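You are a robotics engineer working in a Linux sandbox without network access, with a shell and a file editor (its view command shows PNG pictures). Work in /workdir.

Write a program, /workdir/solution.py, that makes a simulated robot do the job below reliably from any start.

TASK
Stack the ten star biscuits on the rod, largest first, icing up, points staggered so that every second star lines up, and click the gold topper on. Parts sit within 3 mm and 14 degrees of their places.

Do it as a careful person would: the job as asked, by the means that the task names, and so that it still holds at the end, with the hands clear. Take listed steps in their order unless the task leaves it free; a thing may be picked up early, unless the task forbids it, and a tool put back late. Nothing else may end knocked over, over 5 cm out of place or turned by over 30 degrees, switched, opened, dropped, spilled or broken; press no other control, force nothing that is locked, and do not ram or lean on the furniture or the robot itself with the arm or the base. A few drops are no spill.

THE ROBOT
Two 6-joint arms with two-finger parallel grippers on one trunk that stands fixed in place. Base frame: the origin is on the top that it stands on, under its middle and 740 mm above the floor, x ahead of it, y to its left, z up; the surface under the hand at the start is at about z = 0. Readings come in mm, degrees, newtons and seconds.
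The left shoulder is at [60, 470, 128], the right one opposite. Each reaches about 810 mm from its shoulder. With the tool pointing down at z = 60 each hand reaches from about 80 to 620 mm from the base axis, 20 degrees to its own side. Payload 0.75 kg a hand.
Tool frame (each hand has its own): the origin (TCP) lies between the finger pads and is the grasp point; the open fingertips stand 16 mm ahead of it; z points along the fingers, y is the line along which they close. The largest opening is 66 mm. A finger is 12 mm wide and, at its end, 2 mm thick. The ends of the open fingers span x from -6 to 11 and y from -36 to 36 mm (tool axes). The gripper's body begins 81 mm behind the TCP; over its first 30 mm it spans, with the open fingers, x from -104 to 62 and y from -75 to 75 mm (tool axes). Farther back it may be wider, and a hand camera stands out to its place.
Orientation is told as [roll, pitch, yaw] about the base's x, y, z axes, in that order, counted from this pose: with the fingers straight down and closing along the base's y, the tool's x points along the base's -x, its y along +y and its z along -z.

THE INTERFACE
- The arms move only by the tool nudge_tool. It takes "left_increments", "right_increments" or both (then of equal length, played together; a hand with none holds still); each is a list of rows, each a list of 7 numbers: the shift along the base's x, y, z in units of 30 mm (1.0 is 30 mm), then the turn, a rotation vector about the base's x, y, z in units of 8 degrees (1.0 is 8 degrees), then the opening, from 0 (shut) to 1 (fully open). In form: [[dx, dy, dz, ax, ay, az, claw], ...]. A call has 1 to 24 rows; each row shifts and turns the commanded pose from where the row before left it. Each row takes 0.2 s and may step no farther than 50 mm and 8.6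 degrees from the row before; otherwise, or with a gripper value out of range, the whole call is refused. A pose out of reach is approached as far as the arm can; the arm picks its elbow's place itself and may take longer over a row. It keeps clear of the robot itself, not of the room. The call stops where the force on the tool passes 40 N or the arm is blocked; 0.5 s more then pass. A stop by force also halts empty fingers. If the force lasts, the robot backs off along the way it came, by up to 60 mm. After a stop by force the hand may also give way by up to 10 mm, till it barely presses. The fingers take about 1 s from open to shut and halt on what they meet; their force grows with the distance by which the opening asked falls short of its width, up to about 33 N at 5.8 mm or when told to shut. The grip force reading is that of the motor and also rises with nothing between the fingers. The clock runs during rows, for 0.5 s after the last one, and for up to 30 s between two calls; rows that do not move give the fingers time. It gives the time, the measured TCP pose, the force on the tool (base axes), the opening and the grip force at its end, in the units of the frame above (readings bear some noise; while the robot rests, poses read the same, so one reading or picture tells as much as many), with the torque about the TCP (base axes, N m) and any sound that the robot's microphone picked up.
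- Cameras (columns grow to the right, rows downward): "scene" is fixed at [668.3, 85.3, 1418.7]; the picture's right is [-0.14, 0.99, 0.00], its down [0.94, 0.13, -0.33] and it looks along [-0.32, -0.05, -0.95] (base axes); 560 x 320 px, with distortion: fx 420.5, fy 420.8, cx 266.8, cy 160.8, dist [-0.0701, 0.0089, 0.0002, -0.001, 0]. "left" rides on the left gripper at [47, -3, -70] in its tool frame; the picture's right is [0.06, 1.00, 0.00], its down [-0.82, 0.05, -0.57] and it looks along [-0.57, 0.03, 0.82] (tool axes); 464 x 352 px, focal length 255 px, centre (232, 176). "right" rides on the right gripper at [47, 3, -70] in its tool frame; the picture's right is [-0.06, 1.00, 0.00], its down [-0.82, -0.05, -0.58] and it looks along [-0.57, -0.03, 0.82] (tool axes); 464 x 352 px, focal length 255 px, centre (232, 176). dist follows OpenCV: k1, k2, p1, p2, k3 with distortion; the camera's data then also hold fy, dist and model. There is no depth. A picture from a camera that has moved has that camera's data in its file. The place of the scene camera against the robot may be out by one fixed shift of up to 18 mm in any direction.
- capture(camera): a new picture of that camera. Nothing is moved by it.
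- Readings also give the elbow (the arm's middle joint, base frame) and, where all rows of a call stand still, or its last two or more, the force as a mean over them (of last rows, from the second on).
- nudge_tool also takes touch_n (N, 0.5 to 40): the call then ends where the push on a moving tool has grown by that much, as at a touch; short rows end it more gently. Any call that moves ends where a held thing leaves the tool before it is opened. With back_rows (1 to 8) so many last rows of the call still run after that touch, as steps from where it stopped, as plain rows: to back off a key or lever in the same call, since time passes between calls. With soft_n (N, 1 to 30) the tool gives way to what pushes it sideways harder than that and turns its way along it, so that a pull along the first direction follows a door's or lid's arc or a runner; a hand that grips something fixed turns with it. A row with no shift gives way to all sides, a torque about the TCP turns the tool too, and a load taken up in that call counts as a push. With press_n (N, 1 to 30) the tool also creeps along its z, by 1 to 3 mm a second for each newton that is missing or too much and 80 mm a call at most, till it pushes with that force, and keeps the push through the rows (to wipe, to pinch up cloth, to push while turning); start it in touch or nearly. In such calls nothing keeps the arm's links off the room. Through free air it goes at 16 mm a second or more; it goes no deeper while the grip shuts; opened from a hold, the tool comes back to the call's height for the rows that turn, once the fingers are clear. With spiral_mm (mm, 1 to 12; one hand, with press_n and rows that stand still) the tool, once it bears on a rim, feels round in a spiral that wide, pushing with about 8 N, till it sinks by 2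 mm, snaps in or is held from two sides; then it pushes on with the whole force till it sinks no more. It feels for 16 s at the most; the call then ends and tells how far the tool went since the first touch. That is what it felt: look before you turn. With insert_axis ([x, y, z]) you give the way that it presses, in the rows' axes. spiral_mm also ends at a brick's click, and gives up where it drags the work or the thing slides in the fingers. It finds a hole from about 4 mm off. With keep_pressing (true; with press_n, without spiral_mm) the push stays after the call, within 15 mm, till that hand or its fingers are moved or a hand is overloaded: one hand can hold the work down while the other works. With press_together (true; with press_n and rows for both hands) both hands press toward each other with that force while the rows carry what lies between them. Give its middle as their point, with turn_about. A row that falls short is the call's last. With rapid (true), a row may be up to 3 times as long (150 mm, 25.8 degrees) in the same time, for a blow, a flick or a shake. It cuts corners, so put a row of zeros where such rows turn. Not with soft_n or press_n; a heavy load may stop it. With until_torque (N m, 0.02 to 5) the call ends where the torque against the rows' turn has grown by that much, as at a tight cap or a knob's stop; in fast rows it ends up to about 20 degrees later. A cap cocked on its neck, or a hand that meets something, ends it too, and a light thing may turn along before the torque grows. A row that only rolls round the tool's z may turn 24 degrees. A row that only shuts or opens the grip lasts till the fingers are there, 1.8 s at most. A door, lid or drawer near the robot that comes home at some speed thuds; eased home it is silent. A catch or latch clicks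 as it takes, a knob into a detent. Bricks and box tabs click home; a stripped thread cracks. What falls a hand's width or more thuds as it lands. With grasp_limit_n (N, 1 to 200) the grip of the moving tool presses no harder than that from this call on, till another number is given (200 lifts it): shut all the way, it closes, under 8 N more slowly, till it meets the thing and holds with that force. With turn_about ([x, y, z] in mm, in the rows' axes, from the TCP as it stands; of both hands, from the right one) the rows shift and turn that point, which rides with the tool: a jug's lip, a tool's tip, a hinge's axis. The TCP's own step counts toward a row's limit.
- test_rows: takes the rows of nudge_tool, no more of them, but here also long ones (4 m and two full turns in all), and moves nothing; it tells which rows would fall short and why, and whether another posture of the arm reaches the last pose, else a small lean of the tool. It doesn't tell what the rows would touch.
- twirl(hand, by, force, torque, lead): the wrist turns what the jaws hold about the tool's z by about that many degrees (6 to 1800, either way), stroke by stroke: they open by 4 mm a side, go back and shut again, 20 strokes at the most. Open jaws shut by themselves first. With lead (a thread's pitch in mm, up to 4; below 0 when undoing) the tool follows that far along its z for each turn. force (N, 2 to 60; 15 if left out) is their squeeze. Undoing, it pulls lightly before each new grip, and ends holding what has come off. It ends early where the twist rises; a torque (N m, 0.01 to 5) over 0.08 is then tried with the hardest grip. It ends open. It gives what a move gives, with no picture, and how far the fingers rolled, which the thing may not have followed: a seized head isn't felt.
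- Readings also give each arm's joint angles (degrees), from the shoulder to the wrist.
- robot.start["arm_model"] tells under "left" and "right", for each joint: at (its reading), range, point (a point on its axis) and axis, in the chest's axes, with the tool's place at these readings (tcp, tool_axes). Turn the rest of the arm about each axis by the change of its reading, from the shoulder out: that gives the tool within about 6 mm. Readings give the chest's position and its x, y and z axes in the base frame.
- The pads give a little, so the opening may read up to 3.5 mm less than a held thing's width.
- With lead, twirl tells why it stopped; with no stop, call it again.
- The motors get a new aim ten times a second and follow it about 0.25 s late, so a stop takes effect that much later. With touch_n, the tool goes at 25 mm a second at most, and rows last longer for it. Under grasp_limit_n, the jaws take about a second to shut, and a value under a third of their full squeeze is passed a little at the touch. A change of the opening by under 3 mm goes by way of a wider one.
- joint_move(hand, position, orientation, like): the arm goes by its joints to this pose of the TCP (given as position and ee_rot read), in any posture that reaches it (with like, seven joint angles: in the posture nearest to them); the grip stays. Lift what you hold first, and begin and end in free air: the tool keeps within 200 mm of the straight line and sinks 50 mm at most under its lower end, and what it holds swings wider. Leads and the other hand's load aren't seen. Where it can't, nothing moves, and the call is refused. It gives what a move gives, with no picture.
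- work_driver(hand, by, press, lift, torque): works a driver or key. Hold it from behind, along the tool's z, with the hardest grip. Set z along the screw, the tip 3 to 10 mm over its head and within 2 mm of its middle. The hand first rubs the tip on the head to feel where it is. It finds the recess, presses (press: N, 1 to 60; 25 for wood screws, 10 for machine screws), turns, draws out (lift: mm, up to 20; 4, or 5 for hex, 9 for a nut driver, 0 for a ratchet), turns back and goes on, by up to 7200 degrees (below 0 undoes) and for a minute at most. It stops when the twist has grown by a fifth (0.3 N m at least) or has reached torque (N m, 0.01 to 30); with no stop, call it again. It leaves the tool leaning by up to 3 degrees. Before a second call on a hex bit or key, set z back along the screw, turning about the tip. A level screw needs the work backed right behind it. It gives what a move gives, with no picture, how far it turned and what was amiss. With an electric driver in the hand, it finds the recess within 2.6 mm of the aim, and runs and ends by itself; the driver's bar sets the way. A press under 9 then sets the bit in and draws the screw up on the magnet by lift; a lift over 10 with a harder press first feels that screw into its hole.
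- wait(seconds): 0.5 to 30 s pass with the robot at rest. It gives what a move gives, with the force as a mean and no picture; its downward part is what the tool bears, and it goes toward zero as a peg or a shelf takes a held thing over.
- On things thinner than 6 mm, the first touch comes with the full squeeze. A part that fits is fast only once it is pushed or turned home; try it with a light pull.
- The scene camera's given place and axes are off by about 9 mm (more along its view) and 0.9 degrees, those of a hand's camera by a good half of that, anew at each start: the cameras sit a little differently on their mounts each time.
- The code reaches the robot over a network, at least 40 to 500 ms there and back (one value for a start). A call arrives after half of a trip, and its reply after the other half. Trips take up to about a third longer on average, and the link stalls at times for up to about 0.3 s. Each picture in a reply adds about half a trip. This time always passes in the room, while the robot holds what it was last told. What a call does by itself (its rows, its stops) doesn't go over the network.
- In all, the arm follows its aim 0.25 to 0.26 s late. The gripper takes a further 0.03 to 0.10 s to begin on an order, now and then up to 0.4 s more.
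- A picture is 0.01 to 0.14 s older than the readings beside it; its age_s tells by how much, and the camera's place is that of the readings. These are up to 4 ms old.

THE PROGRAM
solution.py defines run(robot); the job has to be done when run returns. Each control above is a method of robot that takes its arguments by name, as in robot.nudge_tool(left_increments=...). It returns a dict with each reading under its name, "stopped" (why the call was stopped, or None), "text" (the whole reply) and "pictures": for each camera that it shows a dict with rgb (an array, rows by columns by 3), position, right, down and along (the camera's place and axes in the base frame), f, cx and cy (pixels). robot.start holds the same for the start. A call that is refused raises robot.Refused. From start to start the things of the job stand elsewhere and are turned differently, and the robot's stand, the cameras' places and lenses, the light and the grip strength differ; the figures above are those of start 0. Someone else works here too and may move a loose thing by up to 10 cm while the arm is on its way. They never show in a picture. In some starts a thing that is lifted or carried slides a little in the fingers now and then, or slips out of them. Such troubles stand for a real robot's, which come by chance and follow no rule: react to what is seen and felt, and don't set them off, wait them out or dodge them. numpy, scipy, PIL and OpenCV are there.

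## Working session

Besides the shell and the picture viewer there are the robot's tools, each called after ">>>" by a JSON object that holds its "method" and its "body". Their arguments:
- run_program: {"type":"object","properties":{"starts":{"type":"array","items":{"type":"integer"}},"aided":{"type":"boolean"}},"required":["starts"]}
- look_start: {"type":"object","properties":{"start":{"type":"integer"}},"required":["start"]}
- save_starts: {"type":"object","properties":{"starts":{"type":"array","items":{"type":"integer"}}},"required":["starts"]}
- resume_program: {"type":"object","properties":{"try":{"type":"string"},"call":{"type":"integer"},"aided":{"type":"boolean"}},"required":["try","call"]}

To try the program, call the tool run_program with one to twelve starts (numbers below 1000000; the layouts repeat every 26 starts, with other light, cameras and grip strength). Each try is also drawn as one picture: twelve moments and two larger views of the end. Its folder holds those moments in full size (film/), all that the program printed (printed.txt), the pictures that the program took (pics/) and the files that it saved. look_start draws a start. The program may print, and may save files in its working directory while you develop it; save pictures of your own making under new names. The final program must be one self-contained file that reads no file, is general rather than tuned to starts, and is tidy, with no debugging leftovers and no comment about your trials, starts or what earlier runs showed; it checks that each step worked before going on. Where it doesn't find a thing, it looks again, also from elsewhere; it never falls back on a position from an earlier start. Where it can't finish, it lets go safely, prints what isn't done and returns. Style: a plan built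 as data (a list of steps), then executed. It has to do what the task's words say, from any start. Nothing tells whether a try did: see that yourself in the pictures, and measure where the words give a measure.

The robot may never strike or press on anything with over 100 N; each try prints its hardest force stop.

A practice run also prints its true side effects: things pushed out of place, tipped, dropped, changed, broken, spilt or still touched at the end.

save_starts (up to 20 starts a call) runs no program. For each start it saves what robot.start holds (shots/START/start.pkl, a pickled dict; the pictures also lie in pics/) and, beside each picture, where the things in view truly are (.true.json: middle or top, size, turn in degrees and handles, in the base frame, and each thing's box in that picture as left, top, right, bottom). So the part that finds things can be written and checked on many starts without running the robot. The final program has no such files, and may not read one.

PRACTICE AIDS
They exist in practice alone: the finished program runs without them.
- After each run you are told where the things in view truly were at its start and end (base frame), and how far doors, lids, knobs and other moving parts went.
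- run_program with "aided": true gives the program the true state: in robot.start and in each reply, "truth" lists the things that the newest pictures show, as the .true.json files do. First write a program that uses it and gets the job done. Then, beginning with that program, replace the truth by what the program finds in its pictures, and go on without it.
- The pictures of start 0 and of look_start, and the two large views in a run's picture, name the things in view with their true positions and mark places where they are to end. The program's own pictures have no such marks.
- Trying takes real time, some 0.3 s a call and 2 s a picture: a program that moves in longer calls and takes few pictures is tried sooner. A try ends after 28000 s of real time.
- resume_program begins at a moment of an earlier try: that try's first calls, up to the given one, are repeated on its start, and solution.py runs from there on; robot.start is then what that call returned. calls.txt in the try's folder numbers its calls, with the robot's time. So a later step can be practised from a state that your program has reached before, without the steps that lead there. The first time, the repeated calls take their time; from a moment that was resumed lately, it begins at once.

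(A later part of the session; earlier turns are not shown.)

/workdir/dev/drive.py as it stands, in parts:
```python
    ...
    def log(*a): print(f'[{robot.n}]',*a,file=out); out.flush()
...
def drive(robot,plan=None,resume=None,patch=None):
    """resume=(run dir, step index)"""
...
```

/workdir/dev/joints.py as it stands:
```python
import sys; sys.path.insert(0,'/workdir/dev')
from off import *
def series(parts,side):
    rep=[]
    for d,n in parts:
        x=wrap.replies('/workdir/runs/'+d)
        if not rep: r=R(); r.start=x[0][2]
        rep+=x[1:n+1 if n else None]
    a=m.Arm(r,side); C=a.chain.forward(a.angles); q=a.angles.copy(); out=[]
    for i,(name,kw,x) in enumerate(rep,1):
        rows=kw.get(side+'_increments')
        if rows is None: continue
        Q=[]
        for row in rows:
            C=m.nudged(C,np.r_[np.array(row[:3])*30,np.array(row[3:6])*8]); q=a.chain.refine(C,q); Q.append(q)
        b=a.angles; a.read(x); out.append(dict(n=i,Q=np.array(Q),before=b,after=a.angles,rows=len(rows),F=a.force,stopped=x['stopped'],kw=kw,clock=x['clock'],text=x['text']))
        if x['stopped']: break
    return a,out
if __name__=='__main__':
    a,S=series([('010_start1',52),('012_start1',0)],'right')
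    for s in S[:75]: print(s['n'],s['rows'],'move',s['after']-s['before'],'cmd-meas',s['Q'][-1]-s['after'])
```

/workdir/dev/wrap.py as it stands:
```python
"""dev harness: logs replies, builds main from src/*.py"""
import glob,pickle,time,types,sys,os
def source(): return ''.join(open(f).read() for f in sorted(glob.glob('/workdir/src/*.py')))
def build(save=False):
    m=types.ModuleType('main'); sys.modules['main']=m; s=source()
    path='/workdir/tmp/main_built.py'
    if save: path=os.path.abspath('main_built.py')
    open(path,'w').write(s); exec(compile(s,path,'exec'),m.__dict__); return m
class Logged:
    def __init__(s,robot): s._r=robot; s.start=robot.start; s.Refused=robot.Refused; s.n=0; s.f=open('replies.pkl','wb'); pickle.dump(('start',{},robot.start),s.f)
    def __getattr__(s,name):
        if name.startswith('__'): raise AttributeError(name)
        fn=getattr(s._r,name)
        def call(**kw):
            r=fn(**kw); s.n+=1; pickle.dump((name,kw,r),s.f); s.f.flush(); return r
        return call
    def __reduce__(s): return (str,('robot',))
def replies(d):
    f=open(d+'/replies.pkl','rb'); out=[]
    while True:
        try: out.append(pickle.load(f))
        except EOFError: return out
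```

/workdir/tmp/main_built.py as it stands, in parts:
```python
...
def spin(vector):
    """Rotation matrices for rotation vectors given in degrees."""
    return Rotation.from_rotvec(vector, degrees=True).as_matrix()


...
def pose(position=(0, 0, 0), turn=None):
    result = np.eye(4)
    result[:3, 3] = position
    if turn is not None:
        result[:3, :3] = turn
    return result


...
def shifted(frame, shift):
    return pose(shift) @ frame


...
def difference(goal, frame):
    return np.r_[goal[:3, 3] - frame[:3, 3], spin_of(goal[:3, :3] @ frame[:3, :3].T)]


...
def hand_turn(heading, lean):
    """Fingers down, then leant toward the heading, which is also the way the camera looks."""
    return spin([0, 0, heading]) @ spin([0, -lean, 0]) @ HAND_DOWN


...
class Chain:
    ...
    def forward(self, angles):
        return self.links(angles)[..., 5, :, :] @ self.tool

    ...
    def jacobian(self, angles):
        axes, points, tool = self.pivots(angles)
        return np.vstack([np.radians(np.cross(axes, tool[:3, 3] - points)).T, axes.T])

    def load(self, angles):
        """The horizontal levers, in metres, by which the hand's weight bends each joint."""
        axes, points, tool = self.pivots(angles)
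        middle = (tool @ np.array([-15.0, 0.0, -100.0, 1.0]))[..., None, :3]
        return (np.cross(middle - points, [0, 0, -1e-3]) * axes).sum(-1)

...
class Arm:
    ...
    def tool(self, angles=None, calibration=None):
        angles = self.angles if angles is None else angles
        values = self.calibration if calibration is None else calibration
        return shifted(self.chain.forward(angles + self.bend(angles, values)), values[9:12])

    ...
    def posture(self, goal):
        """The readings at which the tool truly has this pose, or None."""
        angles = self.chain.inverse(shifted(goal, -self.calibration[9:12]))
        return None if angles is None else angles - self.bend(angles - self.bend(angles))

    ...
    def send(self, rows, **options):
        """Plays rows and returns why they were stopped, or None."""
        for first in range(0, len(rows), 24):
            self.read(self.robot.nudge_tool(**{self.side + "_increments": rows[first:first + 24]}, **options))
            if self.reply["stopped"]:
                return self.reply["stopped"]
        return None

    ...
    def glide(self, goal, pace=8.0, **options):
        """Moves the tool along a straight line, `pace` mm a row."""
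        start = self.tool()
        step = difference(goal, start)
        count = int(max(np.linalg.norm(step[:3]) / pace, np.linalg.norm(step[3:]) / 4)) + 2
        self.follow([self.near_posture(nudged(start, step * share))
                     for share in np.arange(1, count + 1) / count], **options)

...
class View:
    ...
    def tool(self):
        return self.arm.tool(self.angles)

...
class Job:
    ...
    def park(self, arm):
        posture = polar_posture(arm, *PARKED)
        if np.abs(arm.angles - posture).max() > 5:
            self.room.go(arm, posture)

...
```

```bash
cd /workdir && cat runs/008_start3/o.txt; cat > solution.py <<'E'
import sys; sys.path.insert(0,'/workdir/dev')
import drive, numpy as np
def exp(job,side,P,heading):
    m=sys.modules['main']; arm=job.arms[side]; rng=np.random.default_rng(side)
    g=m.pose(P,m.hand_turn(heading,24)); job.room.go(arm,arm.posture(m.shifted(g,[0,0,30]))); arm.glide(g); m.log('q',arm.angles)
    q0=arm.angles.copy(); st=dict(aim=arm.angles+arm.lag)
    def play(ds):
        F=arm.chain.forward(np.array([st['aim']]+[st['aim']+d for d in ds])); st['aim']=st['aim']+ds[-1]
        b=arm.angles; arm.send([[*(s[:3]/30),*(s[3:]/8),1] for s in (m.difference(y,x) for x,y in zip(F,F[1:]))]); return arm.angles-b
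    for name,mask,back,n in (('w2',[0,0,0,1,1,0],1.5,2),('w5',[0,0,0,1,1,0],1.5,5),('w8',[0,0,0,1,1,0],1.2,10),('a4',[1,0,1,1,1,1],1.5,4)):
        mask=np.array(mask)*np.array([.7,1,1,1,-1,1]); E=[];L=[]
        for i in range(11):
            d=rng.uniform(-.3,.3,6)*np.abs(mask)*[.3,1,.3,1,1,1]; J=arm.chain.jacobian(arm.angles)
            got=play([-mask*back*.6,-mask*back]+[d-mask*back*(1-t) for t in np.arange(1,n+1)/n])
            if i: E.append(got-d); L.append(m.spin([0,0,-heading])@(J[:3]@(got-d)))
        m.log(name,'joint mean',np.mean(E,0),'std',np.std(E,0),'mm rms',np.sqrt(np.mean(np.square(L),0)))
    for i in range(3):
        play([np.array([0,-4.,0,0,0,0])*t for t in(.3,.6,1)]); play([np.array([0,2.8,0,0,0,0])*t for t in(.3,.6,.8,1)])
        mask=np.array([0,0,0,1,-1,0]); play([-mask*.9,-mask*1.5]+[-mask*1.5*(1-t) for t in np.arange(1,5)/4])
        T=arm.tool(); got=play([np.array([0,1.2,0,0,0,0])*t for t in np.arange(1,7)/6]); m.log('j2 only',got,m.spin([0,0,-heading])@(arm.tool()[:3,3]-T[:3,3]))
    arm.lag[:]=0; job.park(arm)
def run(robot): drive.drive(robot,lambda m:[None,(exp,1,[400,-60,185],60),(exp,0,[400,150,185],-20)],('010_start1',1))
E
```

```text
down_fast mean [-2.93  0.62 -8.62] std [0.21 0.68 2.24] creep [-0.19  0.12 -1.  ] [0.17 0.13 0.24]
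down_slow mean [-2.4   1.14 -9.01] std [0.49 0.28 2.11] creep [-0.26 -0.12 -0.81] [0.13 0.2  0.21]
joint_fast mean [-2.59  0.52 -6.24] std [0.69 0.8  1.04] creep [-0.3   0.33 -1.26] [0.16 0.2  0.27]
joint_slow mean [-2.34  0.72 -6.37] std [0.41 0.41 1.1 ] creep [-0.3   0.42 -1.05] [0.28 0.41 0.59]
```

>>> {"method": "resume_program", "body": {"try": "010_start1", "call": 52}}

```text
start 1: the program ran to its end; ended at 364 s after 118 calls; force stops 0; side effects: none; picture: runs/013_start1/film.png
truly, at the start (base frame, mm): biscuit tree stand middle [263.0, 5.0, 77.0], turned 15.0 degrees; iced star biscuit middle [304.0, -345.0, 6.0], turned 157.0 degrees; iced star biscuit middle [212.0, 190.0, 6.0], turned -32.0 degrees; iced star biscuit middle [488.0, 380.0, 6.0], turned 16.0 degrees; iced star biscuit middle [490.0, -117.0, 6.0], turned 128.0 degrees; iced star biscuit middle [289.0, 383.0, 6.0], turned -109.0 degrees; iced star biscuit middle [101.0, -31.0, 6.0], turned 10.0 degrees; iced star biscuit middle [447.0, 87.0, 6.0], turned 127.0 degrees; iced star biscuit middle [170.0, -178.0, 6.0], turned 68.0 degrees; iced star biscuit middle [430.0, 272.0, 6.0], turned -100.0 degrees; iced star biscuit middle [344.0, 244.0, 6.0], turned 4.0 degrees; star topper middle [-30.0, 93.0, 23.0], turned -89.0 degrees
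truly, at the end (base frame, mm): biscuit tree stand middle [263.0, 5.0, 77.0], turned 15.0 degrees; iced star biscuit middle [304.0, -345.0, 6.0], turned 157.0 degrees; iced star biscuit middle [212.0, 190.0, 6.0], turned -32.0 degrees; iced star biscuit middle [488.0, 380.0, 6.0], turned 16.0 degrees; iced star biscuit middle [490.0, -117.0, 6.0], turned 128.0 degrees; iced star biscuit middle [289.0, 383.0, 6.0], turned -109.0 degrees; iced star biscuit middle [101.0, -31.0, 6.0], turned 10.0 degrees; iced star biscuit middle [447.0, 87.0, 6.0], turned 127.0 degrees; iced star biscuit middle [170.0, -178.0, 6.0], turned 68.0 degrees; iced star biscuit middle [430.0, 272.0, 6.0], turned -100.0 degrees; iced star biscuit middle [344.0, 244.0, 6.0], turned 4.0 degrees; star topper middle [-30.0, 93.0, 23.0], turned -89.0 degrees
```

```bash
cd /workdir && cat runs/013_start1/log.txt | cut -c1-170
```

```text
[52] === step 1  [1, [400, -60, 185], 60]
[54]  glide z=185.0 err [ 2.05  0.98  2.77 -0.23 -0.28  0.29] F [ 9.9 10.5  4.5]
[54] q [ 49.08  19.43  74.59   5.68  61.21 -14.59]
[65] w2 joint mean [-0.01 -0.03  0.01  0.01  0.01 -0.01] std [0.04 0.03 0.08 0.31 0.28 0.18] mm rms [0.76 1.02 0.51]
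[76] w5 joint mean [-0.01 -0.02 -0.    0.03 -0.05 -0.04] std [0.02 0.02 0.08 0.19 0.39 0.09] mm rms [1.06 0.66 0.65]
[87] w8 joint mean [-0.03 -0.02  0.04  0.01 -0.02 -0.03] std [0.06 0.02 0.06 0.26 0.34 0.24] mm rms [0.91 0.79 0.44]
[98] a4 joint mean [-0.   -0.01 -0.02  0.02  0.01 -0.03] std [0.1  0.02 0.49 0.16 0.43 0.3 ] mm rms [0.46 0.65 2.77]
[102] j2 only [ 0.    0.94 -0.1   0.32 -0.43  0.  ] [ 3.03  0.3  -7.36]
[106] j2 only [-0.02  1.02 -0.    0.21 -0.48 -0.03] [ 2.88 -0.2  -8.69]
[110] j2 only [-0.01  1.18  0.01 -0.04 -0.12 -0.02] [  1.76  -0.61 -10.9 ]
[111] === step 2  [0, [400, 150, 185], -20]
[113]  glide z=185.0 err [-1.43 -0.55 -1.63 -0.08 -0.06  0.04] F [ 6.3 -6.9  3.3]
[113] q [ 48.15   7.64  92.1  -15.6   61.55  31.5 ]
[124] w2 joint mean [-0.01 -0.02  0.    0.01  0.01 -0.02] std [0.07 0.02 0.05 0.15 0.34 0.14] mm rms [1.08 0.48 0.47]
[135] w5 joint mean [-0.02 -0.01 -0.03  0.04  0.01 -0.01] std [0.09 0.01 0.03 0.19 0.19 0.23] mm rms [0.46 0.82 0.36]
[146] w8 joint mean [ 0.07  0.01 -0.02  0.01  0.04  0.1 ] std [0.09 0.03 0.03 0.23 0.21 0.19] mm rms [0.59 1.15 0.25]
[157] a4 joint mean [ 0.    0.01 -0.01 -0.02 -0.02  0.01] std [0.15 0.02 0.28 0.16 0.37 0.29] mm rms [0.63 0.75 1.42]
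[161] j2 only [ 0.14  0.89  0.13  0.11 -0.02 -0.1 ] [-0.22 -1.52 -8.04]
[165] j2 only [ 0.02  0.63  0.22  0.02 -0.43  0.05] [ 0.86 -0.9  -5.89]
[169] j2 only [ 0.04  0.95  0.03 -0.02 -0.    0.07] [ 0.67 -0.68 -7.79]
```

```bash
cd /workdir && cat runs/007_start3/solution.py | head -40; python3 - <<'E'
import pickle,numpy as np,cv2
np.set_printoptions(precision=2,suppress=True,linewidth=200)
d=pickle.load(open('/workdir/runs/007_start3/stairs.pkl','rb')); print(type(d),len(d)); print(d[0] if isinstance(d,list) else list(d.items())[0])
E
python3 - <<'E'
import sys; sys.path.insert(0,'/workdir/dev')
from joints import *
a,S=series([('010_start1',52),('013_start1',0)],'right')
for s in S:
    if 53<s['n']<=110 and (s['n']<70 or s['n']>97): print(s['n'],s['rows'],'cmd-meas',s['Q'][-1]-s['after'])
E
```

```text
import sys; sys.path.insert(0,'/workdir/dev')
from ex import *
from kin import Kin,J
def run(robot):
    e=Ex(robot); h='right'; k=Kin(robot.start,h); out=[]
    e.go('left',[330,350,250],ori(0,0,0))
    e.go(h,[430,-250,230],ori(0,0,30))
    r=e.go(h,[500,-200,170],ori(0,-24,31),still=3)
    qc=k.ik(*e.cmd[h],np.array(r[h+'_joint angles'])[J])
    def goq(q,**kw):
        r=e.go(h,*k.fk(q),**kw); out.append((q.copy(),r)); return r
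    for j,(big,st) in enumerate([(1,.06),(3,.15),(2,.1),(2,.1),(2,.1),(2,.1)]):
        for s in (1,-1):
            qc[j]+=s*big; goq(qc)
            for i in range(8):
                qc[j]+=s*st; goq(qc)
            goq(qc,still=5)
    pickle.dump((robot.start,out),open('stairs.pkl','wb'))
    f=open('o.txt','w')
    r=e.go(h,[560,-180,40],ori(0,-24,31),still=3); print(r[h+'_position'],r[h+'_wrist_force'],file=f)
    r=robot.nudge_tool(right_increments=[[0,0,-.1,0,0,0,1]]*20,touch_n=3); print(r['text'],file=f)
    for i in range(2):
        r=robot.nudge_tool(right_increments=[[0,0,0,0,0,0,1]]*2); print(r[h+'_position'],r[h+'_ee_rot'],r[h+'_wrist_force'],file=f)
    r=robot.nudge_tool(right_increments=[[0,0,.5,0,0,0,1]]*4); print(r[h+'_position'],r[h+'_ee_rot'],r[h+'_wrist_force'],file=f)
    r=robot.nudge_tool(right_increments=[[0,0,-.25,0,0,0,1]]*4); print(r[h+'_position'],r[h+'_ee_rot'],r[h+'_wrist_force'],file=f)
    r=robot.nudge_tool(right_increments=[[0,0,-.1,0,0,0,1]]*20,touch_n=6); print(r['stopped'],r[h+'_position'],r[h+'_ee_rot'],r[h+'_wrist_force'],file=f)
    r=robot.nudge_tool(right_increments=[[0,0,.5,0,0,0,1]]*4); print(r[h+'_position'],r[h+'_ee_rot'],r[h+'_wrist_force'],file=f)
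    f.close()
<class 'tuple'> 2
54 4 cmd-meas [ 0.3  -1.4   0.35 -0.23 -0.42  0.32]
55 4 cmd-meas [ 0.24 -1.38 -0.47 -0.19  0.16  0.34]
56 4 cmd-meas [ 0.24 -1.34 -0.48 -0.25 -0.    0.33]
57 4 cmd-meas [ 0.28 -1.29 -0.48 -0.67 -0.12  0.73]
58 4 cmd-meas [ 0.28 -1.26 -0.48 -0.04  0.08  0.44]
59 4 cmd-meas [ 0.24 -1.24 -0.44 -0.05  0.09  0.33]
60 4 cmd-meas [ 0.28 -1.23 -0.46 -0.08 -0.12  0.36]
61 4 cmd-meas [ 0.25 -1.14 -0.68 -0.45  0.41  0.42]
62 4 cmd-meas [ 0.23 -1.16 -0.65 -0.14 -0.14  0.39]
63 4 cmd-meas [ 0.21 -1.13 -0.65 -0.49 -0.33  0.6 ]
64 4 cmd-meas [ 0.23 -1.11 -0.56 -0.28 -0.09  0.56]
65 4 cmd-meas [ 0.32 -1.08 -0.56 -0.32  0.03  0.41]
66 7 cmd-meas [ 0.29 -1.05 -0.66 -0.18 -0.08  0.4 ]
67 7 cmd-meas [ 0.29 -1.   -0.69 -0.23  0.1   0.42]
68 7 cmd-meas [ 0.31 -0.98 -0.61 -0.57 -0.04  0.52]
69 7 cmd-meas [ 0.28 -0.97 -0.62 -0.26  0.35  0.52]
98 6 cmd-meas [ 0.84 -0.51 -0.79 -0.65  0.96  1.28]
99 3 cmd-meas [ 0.72 -2.11 -1.29 -0.69  1.    0.78]
100 4 cmd-meas [ 0.69  0.5  -1.3  -0.58  1.4   0.79]
101 6 cmd-meas [ 0.62  0.27 -1.33 -0.24  0.86  0.69]
102 6 cmd-meas [ 0.61  0.51 -1.2  -0.56  1.28  0.68]
103 3 cmd-meas [ 0.59 -1.62 -1.37 -0.69  1.42  0.69]
104 4 cmd-meas [ 0.66  0.54 -1.45 -0.77  1.53  0.83]
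105 6 cmd-meas [ 0.66  0.27 -1.39 -0.57  1.11  0.7 ]
106 6 cmd-meas [ 0.67  0.43 -1.36 -0.77  1.59  0.73]
107 3 cmd-meas [ 0.65 -1.88 -1.4  -0.66  1.46  0.73]
108 4 cmd-meas [ 0.69  0.39 -1.41 -0.75  1.55  0.8 ]
109 6 cmd-meas [ 0.68  0.15 -1.33 -0.6   1.34  0.77]
110 6 cmd-meas [ 0.69  0.15 -1.31 -0.56  1.45  0.79]Traceback (most recent call last):
  File "<stdin>", line 3, in <module>
AttributeError: 'tuple' object has no attribute 'items'
```

```bash
cd /workdir; ls; ls src dev runs 2>/dev/null | head -80; cat src/a_geometry.py src/b_arm.py
```

```text
dev
pics
runs
shots
solution.py
src
start0
tmp
dev:
__pycache__
ba.py
drive.py
ex.py
joints.py
kin.py
layouts.py
mont.py
mont2.py
off.py
sheet.py
util.py
wrap.py

runs:
002_start1
004_start0
005_start0
006_start0
007_start0
007_start3
008_start3
009_start0
009_start1
009_start11
009_start6
010_start0
010_start1
011_start1
012_start1
013_start1

src:
a_geometry.py
b_arm.py
c_vision.py
d_calibration.py
e_parts.py
f_room.py
g_job.py
"""Stack ten star biscuits on a rod, largest first and staggered, and click the topper on.

Lengths are in mm, angles in degrees and poses are 4x4 matrices in the base frame.
"""
from dataclasses import dataclass, field

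import cv2
import numpy as np
from scipy import ndimage
from scipy.cluster.hierarchy import fcluster, linkage
from scipy.spatial import ConvexHull
from scipy.spatial.transform import Rotation

# The parts.  A star's frame sits under its hole, with x toward one of its points.
STARS = 10
THICK = 12.0
TIP_RADIUS = 61.0 - 4.4 * np.arange(STARS)
NOTCH_RADIUS = 31.8 - 2.31 * np.arange(STARS)
ICING_NOTCH = 30.14 - 2.31 * np.arange(STARS)
ICING_HOLE = 5.6
FLANK = np.radians(24.8)
BASE_RADIUS, BASE_TOP = 70.0, 12.0
ROD_RADIUS, ROD_TOP = 4.0, 153.0

# The hand, in its tool frame.
OPENING = 66.0
HAND_DOWN = np.diag([-1.0, 1.0, -1.0])
TIP_FRONT = np.array([-1.3, 0.0, 17.2])    # the corners of a fingertip
TIP_BACK = np.array([8.7, 0.0, 17.2])
JOINTS = [0, 1, 3, 4, 5, 6]


# ---------------------------------------------------------------- geometry

def spin(vector):
    """Rotation matrices for rotation vectors given in degrees."""
    return Rotation.from_rotvec(vector, degrees=True).as_matrix()


def spin_of(matrix):
    return Rotation.from_matrix(matrix).as_rotvec(degrees=True)


def pose(position=(0, 0, 0), turn=None):
    result = np.eye(4)
    result[:3, 3] = position
    if turn is not None:
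        result[:3, :3] = turn
    return result


def flat_pose(x, y, z, yaw):
    return pose((x, y, z), spin([0, 0, yaw]))


def shifted(frame, shift):
    return pose(shift) @ frame


def nudged(frame, change):
    """The frame shifted by change[:3] and turned about its origin by change[3:]."""
    return pose(frame[:3, 3] + change[:3], spin(change[3:]) @ frame[:3, :3])


def difference(goal, frame):
    return np.r_[goal[:3, 3] - frame[:3, 3], spin_of(goal[:3, :3] @ frame[:3, :3].T)]


def carry(frame, points):
    return np.asarray(points) @ frame[:3, :3].T + frame[:3, 3]


def hand_turn(heading, lean):
    """Fingers down, then leant toward the heading, which is also the way the camera looks."""
    return spin([0, 0, heading]) @ spin([0, -lean, 0]) @ HAND_DOWN


def direction(angle):
    return np.array([np.cos(np.radians(angle)), np.sin(np.radians(angle)), 0.0])


def bearing(vector):
    return np.degrees(np.arctan2(vector[1], vector[0]))


def wrap(angle, period=360.0):
    return (angle + period / 2) % period - period / 2


def tilt_of(frame):
    return np.degrees(np.arccos(np.clip(frame[2, 2], -1, 1)))


def solve(residuals, start, scales=(3.0, 1.0), rounds=5):
    """Gauss-Newton fit.  `residuals` gives (data, priors); outliers in the data count less."""
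    x = np.array(start, float)
    for scale in scales:
        for _ in range(rounds):
            data, priors = residuals(x)
            values = np.r_[data, priors]
            slopes = np.array([np.concatenate(residuals(x + step)) - values
                               for step in np.eye(len(x)) * 1e-4]).T / 1e-4
            weights = np.r_[1 / (1 + (data / scale) ** 2), np.ones(len(priors))]
            normal = slopes.T @ (slopes * weights[:, None]) + 1e-6 * np.eye(len(x))
            change = np.linalg.solve(normal, slopes.T @ (weights * values))
            x -= change
            if np.abs(change).max() < 3e-3:
                break
    return x


class Chain:
    """One arm's six joints as the motors see them."""

    def __init__(self, model, chest):
        self.zero = np.array(model["at"])[JOINTS]
        self.limits = np.array(model["range"])[JOINTS]
        self.points = np.array(model["point"])[JOINTS] + chest
        axes = np.array(model["axis"])[JOINTS]
        self.axes = axes / np.linalg.norm(axes, axis=1)[:, None]
        self.cross = np.array([np.cross(np.eye(3), axis) for axis in self.axes])
        self.tool = pose(np.array(model["tcp"]) + chest,
                         Rotation.from_matrix(np.array(model["tool_axes"]).T).as_matrix())
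        self.shoulder = self.points[1]
        self.upper = np.linalg.norm(self.points[2] - self.points[1])
        self.fore = np.linalg.norm(self.points[4] - self.points[2])
        self.wrist = carry(np.linalg.inv(self.tool), self.points[4])
        self.sense = np.sign(self.axes[0, 2])

    def links(self, angles):
        """How each link has moved from the model's posture; angles may be a stack of postures."""
        change = np.radians(np.asarray(angles) - self.zero)[..., None, None]
        turns = np.eye(3) + np.sin(change) * self.cross + (1 - np.cos(change)) * (self.cross @ self.cross)
        moves = np.zeros(turns.shape[:-2] + (4, 4))
        moves[..., :3, :3] = turns
        moves[..., :3, 3] = self.points - (turns @ self.points[..., None])[..., 0]
        moves[..., 3, 3] = 1
        for joint in range(1, 6):
            moves[..., joint, :, :] = moves[..., joint - 1, :, :] @ moves[..., joint, :, :]
        return moves

    def forward(self, angles):
        return self.links(angles)[..., 5, :, :] @ self.tool

    def pivots(self, angles):
        """Each joint's axis and a point on it, and the tool's pose."""
        moves = self.links(angles)
        axes = (moves[..., :3, :3] @ self.axes[..., None])[..., 0]
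        points = (moves[..., :3, :3] @ self.points[..., None])[..., 0] + moves[..., :3, 3]
        return axes, points, moves[..., 5, :, :] @ self.tool

    def jacobian(self, angles):
        axes, points, tool = self.pivots(angles)
        return np.vstack([np.radians(np.cross(axes, tool[:3, 3] - points)).T, axes.T])

    def load(self, angles):
        """The horizontal levers, in metres, by which the hand's weight bends each joint."""
        axes, points, tool = self.pivots(angles)
        middle = (tool @ np.array([-15.0, 0.0, -100.0, 1.0]))[..., None, :3]
        return (np.cross(middle - points, [0, 0, -1e-3]) * axes).sum(-1)

    def refine(self, goal, angles):
        for _ in range(8):
            change = np.linalg.lstsq(self.jacobian(angles), difference(goal, self.forward(angles)), rcond=1e-4)[0]
            angles = angles + change * min(1.0, 15 / (np.abs(change).max() + 1e-9))
            if np.abs(change).max() < 1e-3:
                break
        return angles

    def bends(self, wrist):
        """Azimuth, the upper arm's elevation and the elbow's bend that put the wrist there."""
        reach = wrist - self.shoulder
        span = np.linalg.norm(reach)
        elbow = np.arccos((span ** 2 - self.upper ** 2 - self.fore ** 2) / (2 * self.upper * self.fore))
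        rise = np.arcsin(reach[2] / span) + np.arcsin(self.fore * np.sin(elbow) / span)
        return np.array([self.sense * bearing(reach), -np.degrees(rise), np.degrees(elbow)])

    def inverse(self, goal):
        """The elbow-up posture for a tool pose, or None where there is none with room to spare."""
        wrist = carry(goal, self.wrist)
        span = np.linalg.norm(wrist - self.shoulder)
        if not 130 < span < self.upper + self.fore - 8:
            return None
        angles = np.r_[self.zero[:3] + wrap(self.bends(wrist) - self.bends(self.points[4])), 0, 0, 0]
        axes, _, tool = self.pivots(angles)
        basis = np.array([axes[3], axes[4], np.cross(axes[3], axes[4])])
        rest = Rotation.from_matrix(basis @ goal[:3, :3] @ tool[:3, :3].T @ basis.T)
        angles[3:] = rest.as_euler("XYX", degrees=True) * [1, 1, np.sign(axes[5] @ axes[3])]
        angles = self.refine(goal, angles)
        inside = (angles > self.limits[:, 0] + 6) & (angles < self.limits[:, 1] - 6)
        return angles if inside.all() and angles[4] > 10 and abs(angles[3]) < 100 else None


# ---------------------------------------------------------------- the arms

class Trouble(Exception):
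    """A step did not go as planned and has to be tried anew."""


class Arm:
    """Moves one arm in true coordinates, allowing for its joints' offsets and friction."""

    SLACK = np.array([0.18, 1.0, 0.35, 0.15, 0.22, 0.2])    # half of each joint's dead band
    SPREAD = np.repeat([0.6, 3.0, 1.0, 5.0, 4.0, 0.35], 3)    # of the calibration's values

    def __init__(self, robot, side):
        self.robot, self.side = robot, side
        start = robot.start
        self.chain = Chain(start["arm_model"][side], np.array(start["chest position"]))
        self.lens = camera_pose(start["pictures"][side])
        self.lens = np.linalg.inv(self.chain.tool) @ self.lens
        self.calibration = np.zeros(18)    # joint offsets and flex, the arm's shift, the camera's shift and turn
        self.lag = np.zeros(6)             # where the command lies in each joint's dead band
        self.claw = 1.0
        self.part = self.held = None       # what the hand holds, and its pose in the tool's frame
        self.read(start)

    def read(self, reply):
        """Takes the joint angles from a reply, sharpened by its finer tool position."""
        side = self.side
        angles = np.array(reply[side + "_joint angles"])[JOINTS]
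        turn = Rotation.from_euler("xyz", reply[side + "_ee_rot"], degrees=True).as_matrix() @ HAND_DOWN
        error = difference(pose(reply[side + "_position"], turn), self.chain.forward(angles))
        weights = np.r_[[8.0] * 3, [20.0] * 3]
        slopes = np.vstack([self.chain.jacobian(angles) * weights[:, None], 20 * np.eye(6)])
        self.angles = angles + np.linalg.lstsq(slopes, np.r_[error * weights, np.zeros(6)], rcond=None)[0]
        self.width = reply[side + "_gripper_width"]
        self.force = np.array(reply[side + "_wrist_force"])
        self.reply = reply

    def bend(self, angles, calibration=None):
        """How far the joints truly are from their readings."""
        values = self.calibration if calibration is None else calibration
        return values[:6] + self.chain.load(angles) * [0, values[6], values[7], values[8], values[8], 0]

    def tool(self, angles=None, calibration=None):
        angles = self.angles if angles is None else angles
        values = self.calibration if calibration is None else calibration
        return shifted(self.chain.forward(angles + self.bend(angles, values)), values[9:12])

    def mount(self, calibration=None):
        return nudged(self.lens, (self.calibration if calibration is None else calibration)[12:])

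    def posture(self, goal):
        """The readings at which the tool truly has this pose, or None."""
        angles = self.chain.inverse(shifted(goal, -self.calibration[9:12]))
        return None if angles is None else angles - self.bend(angles - self.bend(angles))

    def near_posture(self, goal):
        angles = self.chain.refine(shifted(goal, -self.calibration[9:12]), self.angles + self.bend(self.angles))
        return angles - self.bend(angles - self.bend(angles))

    def look(self):
        picture = self.robot.capture(camera=self.side)["pictures"][self.side]
        return View(self, picture, self.angles)

    def send(self, rows, **options):
        """Plays rows and returns why they were stopped, or None."""
        for first in range(0, len(rows), 24):
            self.read(self.robot.nudge_tool(**{self.side + "_increments": rows[first:first + 24]}, **options))
            if self.reply["stopped"]:
                return self.reply["stopped"]
        return None

    def follow(self, postures, **options):
        """Runs through joint postures, one a row, leading each joint by its dead band."""
        before, lag = self.angles, self.lag.copy()
        aims = [before + lag]
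        for earlier, angles in zip([before] + postures[:-1], postures):
            step = angles - earlier
            lag = np.clip(lag + step * np.maximum(1, self.SLACK / 0.03), -self.SLACK, self.SLACK)
            aims.append(angles + lag)
        frames = self.chain.forward(np.array(aims))
        rows = []
        for earlier, frame in zip(frames, frames[1:]):
            step = difference(frame, earlier)
            parts = int(max(np.linalg.norm(step[:3]) / 48, np.linalg.norm(step[3:]) / 8.4)) + 1
            rows += [[*(step[:3] / 30 / parts), *(step[3:] / 8 / parts), self.claw]] * parts
        stopped = self.send(rows, **options)
        if stopped:
            self.lag = np.zeros(6)
            raise Trouble(f"the {self.side} arm was stopped: {stopped}")
        left = np.clip(aims[-1] - self.angles, -self.SLACK, self.SLACK)
        moved = np.abs(self.angles - before) > 0.1
        self.lag = np.where(moved, 0.7 * lag + 0.3 * left, left)

    def travel(self, *postures):
        """Goes through postures along straight lines in joint space, easing in and out."""
        corners = np.array([self.angles, *postures])
        lengths = []
        for earlier, later in zip(corners, corners[1:]):
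            frames = self.chain.forward(np.linspace(earlier, later, 6))
            steps = np.array([difference(b, a) for a, b in zip(frames, frames[1:])])
            lengths.append(max(np.linalg.norm(steps[:, :3], axis=1).sum() / 36,
                               np.linalg.norm(steps[:, 3:], axis=1).sum() / 7.5, 1e-3))
        path = []
        for earlier, later, length in zip(corners, corners[1:], lengths):
            count = int(length) + 3
            pace = np.minimum(1, np.minimum(np.arange(count) + 1, count - np.arange(count)) / 2.5)
            path += [earlier + (later - earlier) * share for share in np.cumsum(pace) / pace.sum()]
        self.follow(path)

    def glide(self, goal, pace=8.0, **options):
        """Moves the tool along a straight line, `pace` mm a row."""
        start = self.tool()
        step = difference(goal, start)
        count = int(max(np.linalg.norm(step[:3]) / pace, np.linalg.norm(step[3:]) / 4)) + 2
        self.follow([self.near_posture(nudged(start, step * share))
                     for share in np.arange(1, count + 1) / count], **options)

    def settle(self, goal, point, sideways=0.6, upright=1.5, tries=10):
        """Corrects until a point of the tool is where the goal puts it; True if it got there."""
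        for attempt in range(tries + 1):
            tool = self.tool()
            error = np.r_[carry(goal, point) - carry(tool, point), difference(goal, tool)[3:]]
            if np.hypot(*error[:2]) < sideways and abs(error[2]) < upright and np.abs(error[3:]).max() < 1.5:
                return True
            if attempt == tries:
                return False
            slopes = self.chain.jacobian(self.angles)
            slopes[:3] += np.radians(np.cross(slopes[3:].T, tool[:3, :3] @ point)).T
            weights = np.array([3, 3, 0.3 if abs(error[2]) < upright else 2, 1, 1, 1])
            free = np.ones(6, bool)
            while True:
                effort = np.diag([1.0, 3.0, 1.5, 1.5, 1.0, 1.0])
                change = np.zeros(6)
                change[free] = np.linalg.lstsq(np.vstack([slopes * weights[:, None], effort])[:, free],
                                               np.r_[error * weights, np.zeros(6)], rcond=None)[0]
                idle = free & (np.abs(change) < 0.04)
                if not idle.any() or idle.sum() == free.sum():
                    break
                free &= ~idle
            self.follow([self.angles + change * share for share in (0.5, 1.0)])

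    def grip(self, width, **options):
        """Sets the fingers' opening; 0 squeezes."""
        self.claw = float(np.clip(width / OPENING, 0, 1))
        self.send([[0, 0, 0, 0, 0, 0, self.claw]] * 2, **options)
```

```bash
cd /workdir; cat src/c_vision.py src/d_calibration.py
```

```text
# ---------------------------------------------------------------- pictures

def camera_pose(picture):
    axes = np.array([picture["right"], picture["down"], picture["along"]]).T
    return pose(picture["position"], Rotation.from_matrix(axes).as_matrix())


def sample(image, pixels):
    """Interpolates an image at pixel positions; NaN outside it."""
    return ndimage.map_coordinates(image, [pixels[..., 1] - 0.5, pixels[..., 0] - 0.5], order=1, cval=np.nan)


class View:
    """A picture from a hand's camera with the posture at which it was taken."""

    def __init__(self, arm, picture, angles):
        self.arm, self.angles, self.width = arm, angles, arm.width
        self.rgb = picture["rgb"].astype(np.float32)
        self.focal, self.centre = picture["f"], np.array([picture["cx"], picture["cy"]])
        red, green, blue = np.moveaxis(self.rgb, -1, 0)
        self.vivid = green - 0.4 * red - 0.6 * blue    # near zero for wood, dough and all greys
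        self.warmth = (red - blue) / (red + green + blue + 20)
        self.greener = green - red
        dark = (cv2.GaussianBlur(self.rgb.max(-1), (0, 0), 1) < 0.45 * np.percentile(self.rgb.max(-1), 80))
        labels, _ = ndimage.label(dark & (self.vivid < 12) & (np.abs(red - blue) < 25))
        self.fingers = ndimage.binary_dilation((np.bincount(labels.ravel()) > 3000)[labels] & (labels > 0),
                                               iterations=3)

    @property
    def tool(self):
        return self.arm.tool(self.angles)

    @property
    def camera(self):
        return self.tool @ self.arm.mount()

    def project(self, points, camera=None):
        local = carry(np.linalg.inv(self.camera if camera is None else camera), points)
        return local[..., :2] / np.maximum(local[..., 2:], 1e-3) * self.focal + self.centre

    def shows(self, pixels):
        """Which pixels lie in the picture and clear of the fingers."""
        return sample(self.fingers.astype(np.float32), pixels) < 0.01

    def rays(self, pixels):
        """Lines of sight in the camera's frame."""
        return np.c_[(pixels - self.centre) / self.focal, np.ones(len(pixels))]

    def cast(self, pixels, height, camera=None):
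        """Where lines of sight meet a level plane, and the size of a pixel there."""
        camera = self.camera if camera is None else camera
        rays = self.rays(pixels) @ camera[:3, :3].T
        depth = (height - camera[2, 3]) / np.minimum(rays[:, 2], -1e-3)
        return camera[:3, 3] + rays * depth[:, None], np.abs(depth) / self.focal

    def edges(self, image, points, tangents, reach, camera=None):
        """Seeks the steepest rise of an image across the projected edges of a model."""
        pixels = self.project(points, camera)
        along = self.project(points + 0.01 * tangents, camera) - pixels
        normals = along[:, ::-1] * [-1, 1] / (np.linalg.norm(along, axis=1)[:, None] + 1e-12)
        offsets = np.arange(-reach - 1, reach + 1.1, 0.5)
        profiles = sample(cv2.GaussianBlur(image, (0, 0), 0.7), pixels[:, None] + normals[:, None] * offsets[:, None])
        rises = np.nan_to_num(profiles[:, 3:] - profiles[:, :-3])
        best = np.clip(rises.argmax(1), 1, rises.shape[1] - 2)
        before, rise, after = (rises[np.arange(len(best)), best + step] for step in (-1, 0, 1))
        offset = offsets[best] + 0.75 + 0.25 * (after - before) / np.maximum(2 * rise - before - after, 1e-6)
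        peak = (rise >= before) & (rise >= after)
        return Edges(self, pixels + normals * np.where(peak, offset, 0)[:, None], normals, rise * peak)

    def outlines(self, mask, least):
        """Sub-pixel outlines of the vivid blobs in a mask, less what borders on the fingers."""
        labels, _ = ndimage.label(mask)
        for label, box in enumerate(ndimage.find_objects(labels), 1):
            box = tuple(slice(max(side.start - 4, 0), side.stop + 4) for side in box)
            blob, vivid = labels[box] == label, self.vivid[box]
            core = ndimage.binary_erosion(blob).astype(np.float32)
            if blob.sum() < least or not core.any():
                continue
            weight = cv2.GaussianBlur(core, (0, 0), 4)
            level = vivid - cv2.GaussianBlur(vivid * core, (0, 0), 4) / (weight + 1e-6) / 2
            usable = ndimage.binary_dilation(blob, iterations=2) & (weight > 1e-3) & ~self.fingers[box]
            points = []
            for step, (a, b) in (((1, 0), (np.s_[:, :-1], np.s_[:, 1:])), ((0, 1), (np.s_[:-1], np.s_[1:]))):
                crossing = (level[a] * level[b] < 0) & usable[a] & usable[b]
                share = level[a][crossing] / (level[a][crossing] - level[b][crossing])
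                points.append(np.argwhere(crossing)[:, ::-1] + np.outer(share, step))
            corner = np.array([box[1].start, box[0].start]) + 0.5
            yield np.vstack(points) + corner, np.argwhere(blob)[:, ::-1] + corner

    def icing(self):
        return self.outlines((self.vivid > 20) & (self.greener > 8), 70)

    def gold(self):
        return self.outlines((self.vivid > 0.07 * self.rgb.sum(-1) + 2) & (self.greener < 0) & (self.warmth > 0.28), 50)


@dataclass
class Edges:
    """Where the edges of a model were found in a picture, and how strong they are."""
    view: View
    pixels: np.ndarray
    normals: np.ndarray
    strength: np.ndarray

    def errors(self, points, camera=None):
        return ((self.view.project(points, camera) - self.pixels) * self.normals).sum(1)


def finger_outline(width):
    """Points and tangents on the outline of both fingers, as the hand's camera sees it."""
    points, tangents = [], []
    for side in (-1, 1):
        inner, outer = np.array([0, side * width / 2, 0]), np.array([0, side * (width / 2 + 1.47), 0])
        for corner, way, spots, sense in (
                (TIP_FRONT + inner, [-0.35, 0.1 * side, -1], np.linspace(3, 30, 12), 1),
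                (TIP_FRONT + inner, [1, 0, 0], np.linspace(2, 8, 10), -1),
                (TIP_BACK + outer, [0.2, 0.45 * side, -1], np.linspace(3, 22, 12), -1)):
            points.append(corner + np.outer(spots, way))
            tangents.append(np.outer(np.full(len(spots), sense * side), way))
    return np.vstack(points), np.vstack(tangents)


def icing_error(points, notch):
    """Signed distance of points in a star's frame from the nearest edge of its icing."""
    radius = np.hypot(points[:, 0], points[:, 1])
    angle = np.abs(wrap(np.arctan2(points[:, 1], points[:, 0]), 0.4 * np.pi))
    flank = radius * np.sin(angle + FLANK) - notch * np.sin(0.2 * np.pi + FLANK)
    return np.where(radius < (ICING_HOLE + notch) / 2, radius - ICING_HOLE, flank)


def on_straight_edges(points, notch):
    """False near the points' ends, where the pearls sit."""
    return np.hypot(points[:, 0], points[:, 1]) < 2.0 * notch - 5.0


@dataclass
class Sighting:
    """A star as one picture shows it."""
    view: View
    outline: np.ndarray
    place: np.ndarray    # x, y, yaw and the radius of the icing's notches
    misfit: float
    share: float         # how much of the outline is seen


def fit_flat_star(view, outline, guesses, height=THICK):
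    """Fits a level star to an outline, from the best of some guesses."""
    points, pixel = view.cast(outline[::max(1, len(outline) // 200)], height)

    def local(place):
        cos, sin = np.cos(np.radians(place[2])), np.sin(np.radians(place[2]))
        return (points[:, :2] - place[:2]) @ np.array([[cos, -sin], [sin, cos]])

    def cost(place):
        return np.minimum(np.abs(icing_error(local(place), place[3]) / pixel), 4).mean()

    place = min(guesses, key=cost)
    place = solve(lambda p: (icing_error(local(p), p[3]) / pixel, []), place, (3.0, 1.5))
    used = on_straight_edges(local(place), place[3])
    if used.sum() < 15:
        return None
    place = solve(lambda p: ((icing_error(local(p), p[3]) / pixel)[used], []), place, (0.6,))
    errors = np.abs(icing_error(local(place), place[3]) / pixel)
    spots = local(place)[(errors < 1.5) & (np.hypot(*local(place).T) > 0.8 * place[3])]
    sectors = np.bincount((np.degrees(np.arctan2(spots[:, 1], spots[:, 0])) % 360 // 18).astype(int), minlength=20)
    return Sighting(view, outline, place, np.percentile(errors[used], 70), (sectors > 0).mean())


def flat_stars(view, height=THICK):
    """All stars that lie level in a picture and show most of their outline."""
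    found = []
    for outline, area in view.icing():
        points, pixel = view.cast(area, height)
        if len(outline) < 30 or pixel.max() > 2.6:
            continue
        middle = points[:, :2].mean(0)
        size = np.sqrt(((points[:, :2] - middle) ** 2).sum(1).mean()) / 1.07
        guesses = [np.r_[middle + size * np.array([dx, dy]), yaw, size * scale]
                   for yaw in range(0, 72, 12) for scale in (0.95, 1.1)
                   for dx, dy in ((0, 0), (0.25, 0), (-0.25, 0), (0, 0.25), (0, -0.25))]
        star = fit_flat_star(view, outline, guesses, height)
        if star and star.misfit < 0.9 and star.share >= 0.7 and 7 < star.place[3] < 36:
            found.append(star)
    return found


# ---------------------------------------------------------------- calibration

def find_fingers(arm, views):
    """Places the camera on its mount by the fingers' outline; returns the misfit of a calibration."""
    image = np.percentile([view.rgb.max(-1) for view in views], 70, axis=0)
    points, tangents = finger_outline(np.mean([view.width for view in views]))
    for reach in (25, 8, 3):
        edges = views[0].edges(image, points, tangents, reach, arm.mount())

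        def errors(calibration):
            return edges.errors(points, arm.mount(calibration))[edges.strength > 10] / 0.4

        arm.calibration[12:] = solve(lambda mount: (errors(np.r_[np.zeros(12), mount]), mount / Arm.SPREAD[12:]),
                                     arm.calibration[12:], (reach, 1.5))
    if (np.abs(errors(arm.calibration)) < 2).sum() < 0.7 * len(points):
        raise Trouble(f"the {arm.side} camera does not show the fingers")
    return errors


def group(sightings, reach):
    """Sorts sightings into lists that show the same star, the most alike first."""
    places = np.array([sighting.place for sighting in sightings])
    gaps = places[:, None] - places[None]
    sizes = np.log(places[:, 3])
    unlike = np.sqrt((gaps[..., :2] ** 2).sum(-1) + (4 * wrap(gaps[..., 2], 72)) ** 2
                     + (200 * (sizes[:, None] - sizes[None])) ** 2)
    views = np.array([id(sighting.view) for sighting in sightings])
    unlike[views[:, None] == views[None]] = 1e4
    labels = fcluster(linkage(unlike[np.triu_indices(len(places), 1)], "average"), reach, "distance")
    return [[s for s, own in zip(sightings, labels) if own == label] for label in np.unique(labels)]


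def adjust(arms, finger_errors, groups, notches=None):
    """Fits the arms' calibrations so that all sightings of a star agree, with its size if given."""
    sightings = [sighting for members in groups for sighting in members]
    star = np.repeat(np.arange(len(groups)), [len(members) for members in groups])
    first = np.array([groups[index][0].place[2] for index in star])
    fifths = np.exp(0.4j * np.pi * np.arange(5))
    rays = []
    for sighting, yaw in zip(sightings, first):
        x, y, own, notch = sighting.place
        corners = x + 1j * y + 1.3 * notch * np.exp(1j * np.radians(yaw + wrap(own - yaw, 72))) * fifths
        view = sighting.view
        rays.append(view.rays(view.project(np.c_[corners.real, corners.imag, np.full(5, THICK)])))
    rays = np.array(rays)
    angles = np.array([sighting.view.angles for sighting in sightings])
    owner = np.array([arms.index(sighting.view.arm) for sighting in sightings])
    members = star == np.arange(len(groups))[:, None]

    def cast(values):
        cameras = np.zeros((len(sightings), 4, 4))
        for index, (arm, calibration) in enumerate(zip(arms, values.reshape(len(arms), -1))):
            cameras[owner == index] = arm.tool(angles[owner == index], calibration) @ arm.mount(calibration)
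        lines = rays @ cameras[:, :3, :3].transpose(0, 2, 1)
        depth = (THICK - cameras[:, 2, 3:]) / lines[..., 2]
        points = cameras[:, None, :3, 3] + lines * depth[..., None]
        corners = points[..., 0] + 1j * points[..., 1]
        return corners, corners.mean(1), (corners / fifths).mean(1), depth.mean(1) / 250

    def residuals(values):
        corners, middle, arrow, pixel = cast(values)
        weights = members / pixel ** 2
        weights /= weights.sum(1)[:, None]
        mean = weights @ arrow
        if notches is not None:
            mean *= 1.3 * np.array(notches) / np.abs(mean)
        errors = np.r_[(middle - (weights @ middle)[star]) / np.hypot(0.3 * pixel, 0.3),
                       (arrow - mean[star]) / (0.15 * pixel + 0.004 * np.abs(arrow))]
        calibrations = values.reshape(len(arms), -1)
        fingers = [misfit(calibration) for misfit, calibration in zip(finger_errors, calibrations)]
        return np.r_[errors.real, errors.imag, np.concatenate(fingers)], (calibrations / Arm.SPREAD).ravel()

    values = solve(residuals, np.concatenate([arm.calibration for arm in arms]),
                   (40, 10, 3) if notches is None else (2,), 3)
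    for arm, calibration in zip(arms, values.reshape(len(arms), -1)):
        arm.calibration = calibration
    _, middle, arrow, _ = cast(values)
    for sighting, centre, pointer in zip(sightings, middle, arrow):
        guess = np.array([centre.real, centre.imag, np.angle(pointer, deg=True), abs(pointer) / 1.3])
        sighting.place = (fit_flat_star(sighting.view, sighting.outline, [guess]) or sighting).place
    return residuals(values)[0]
```

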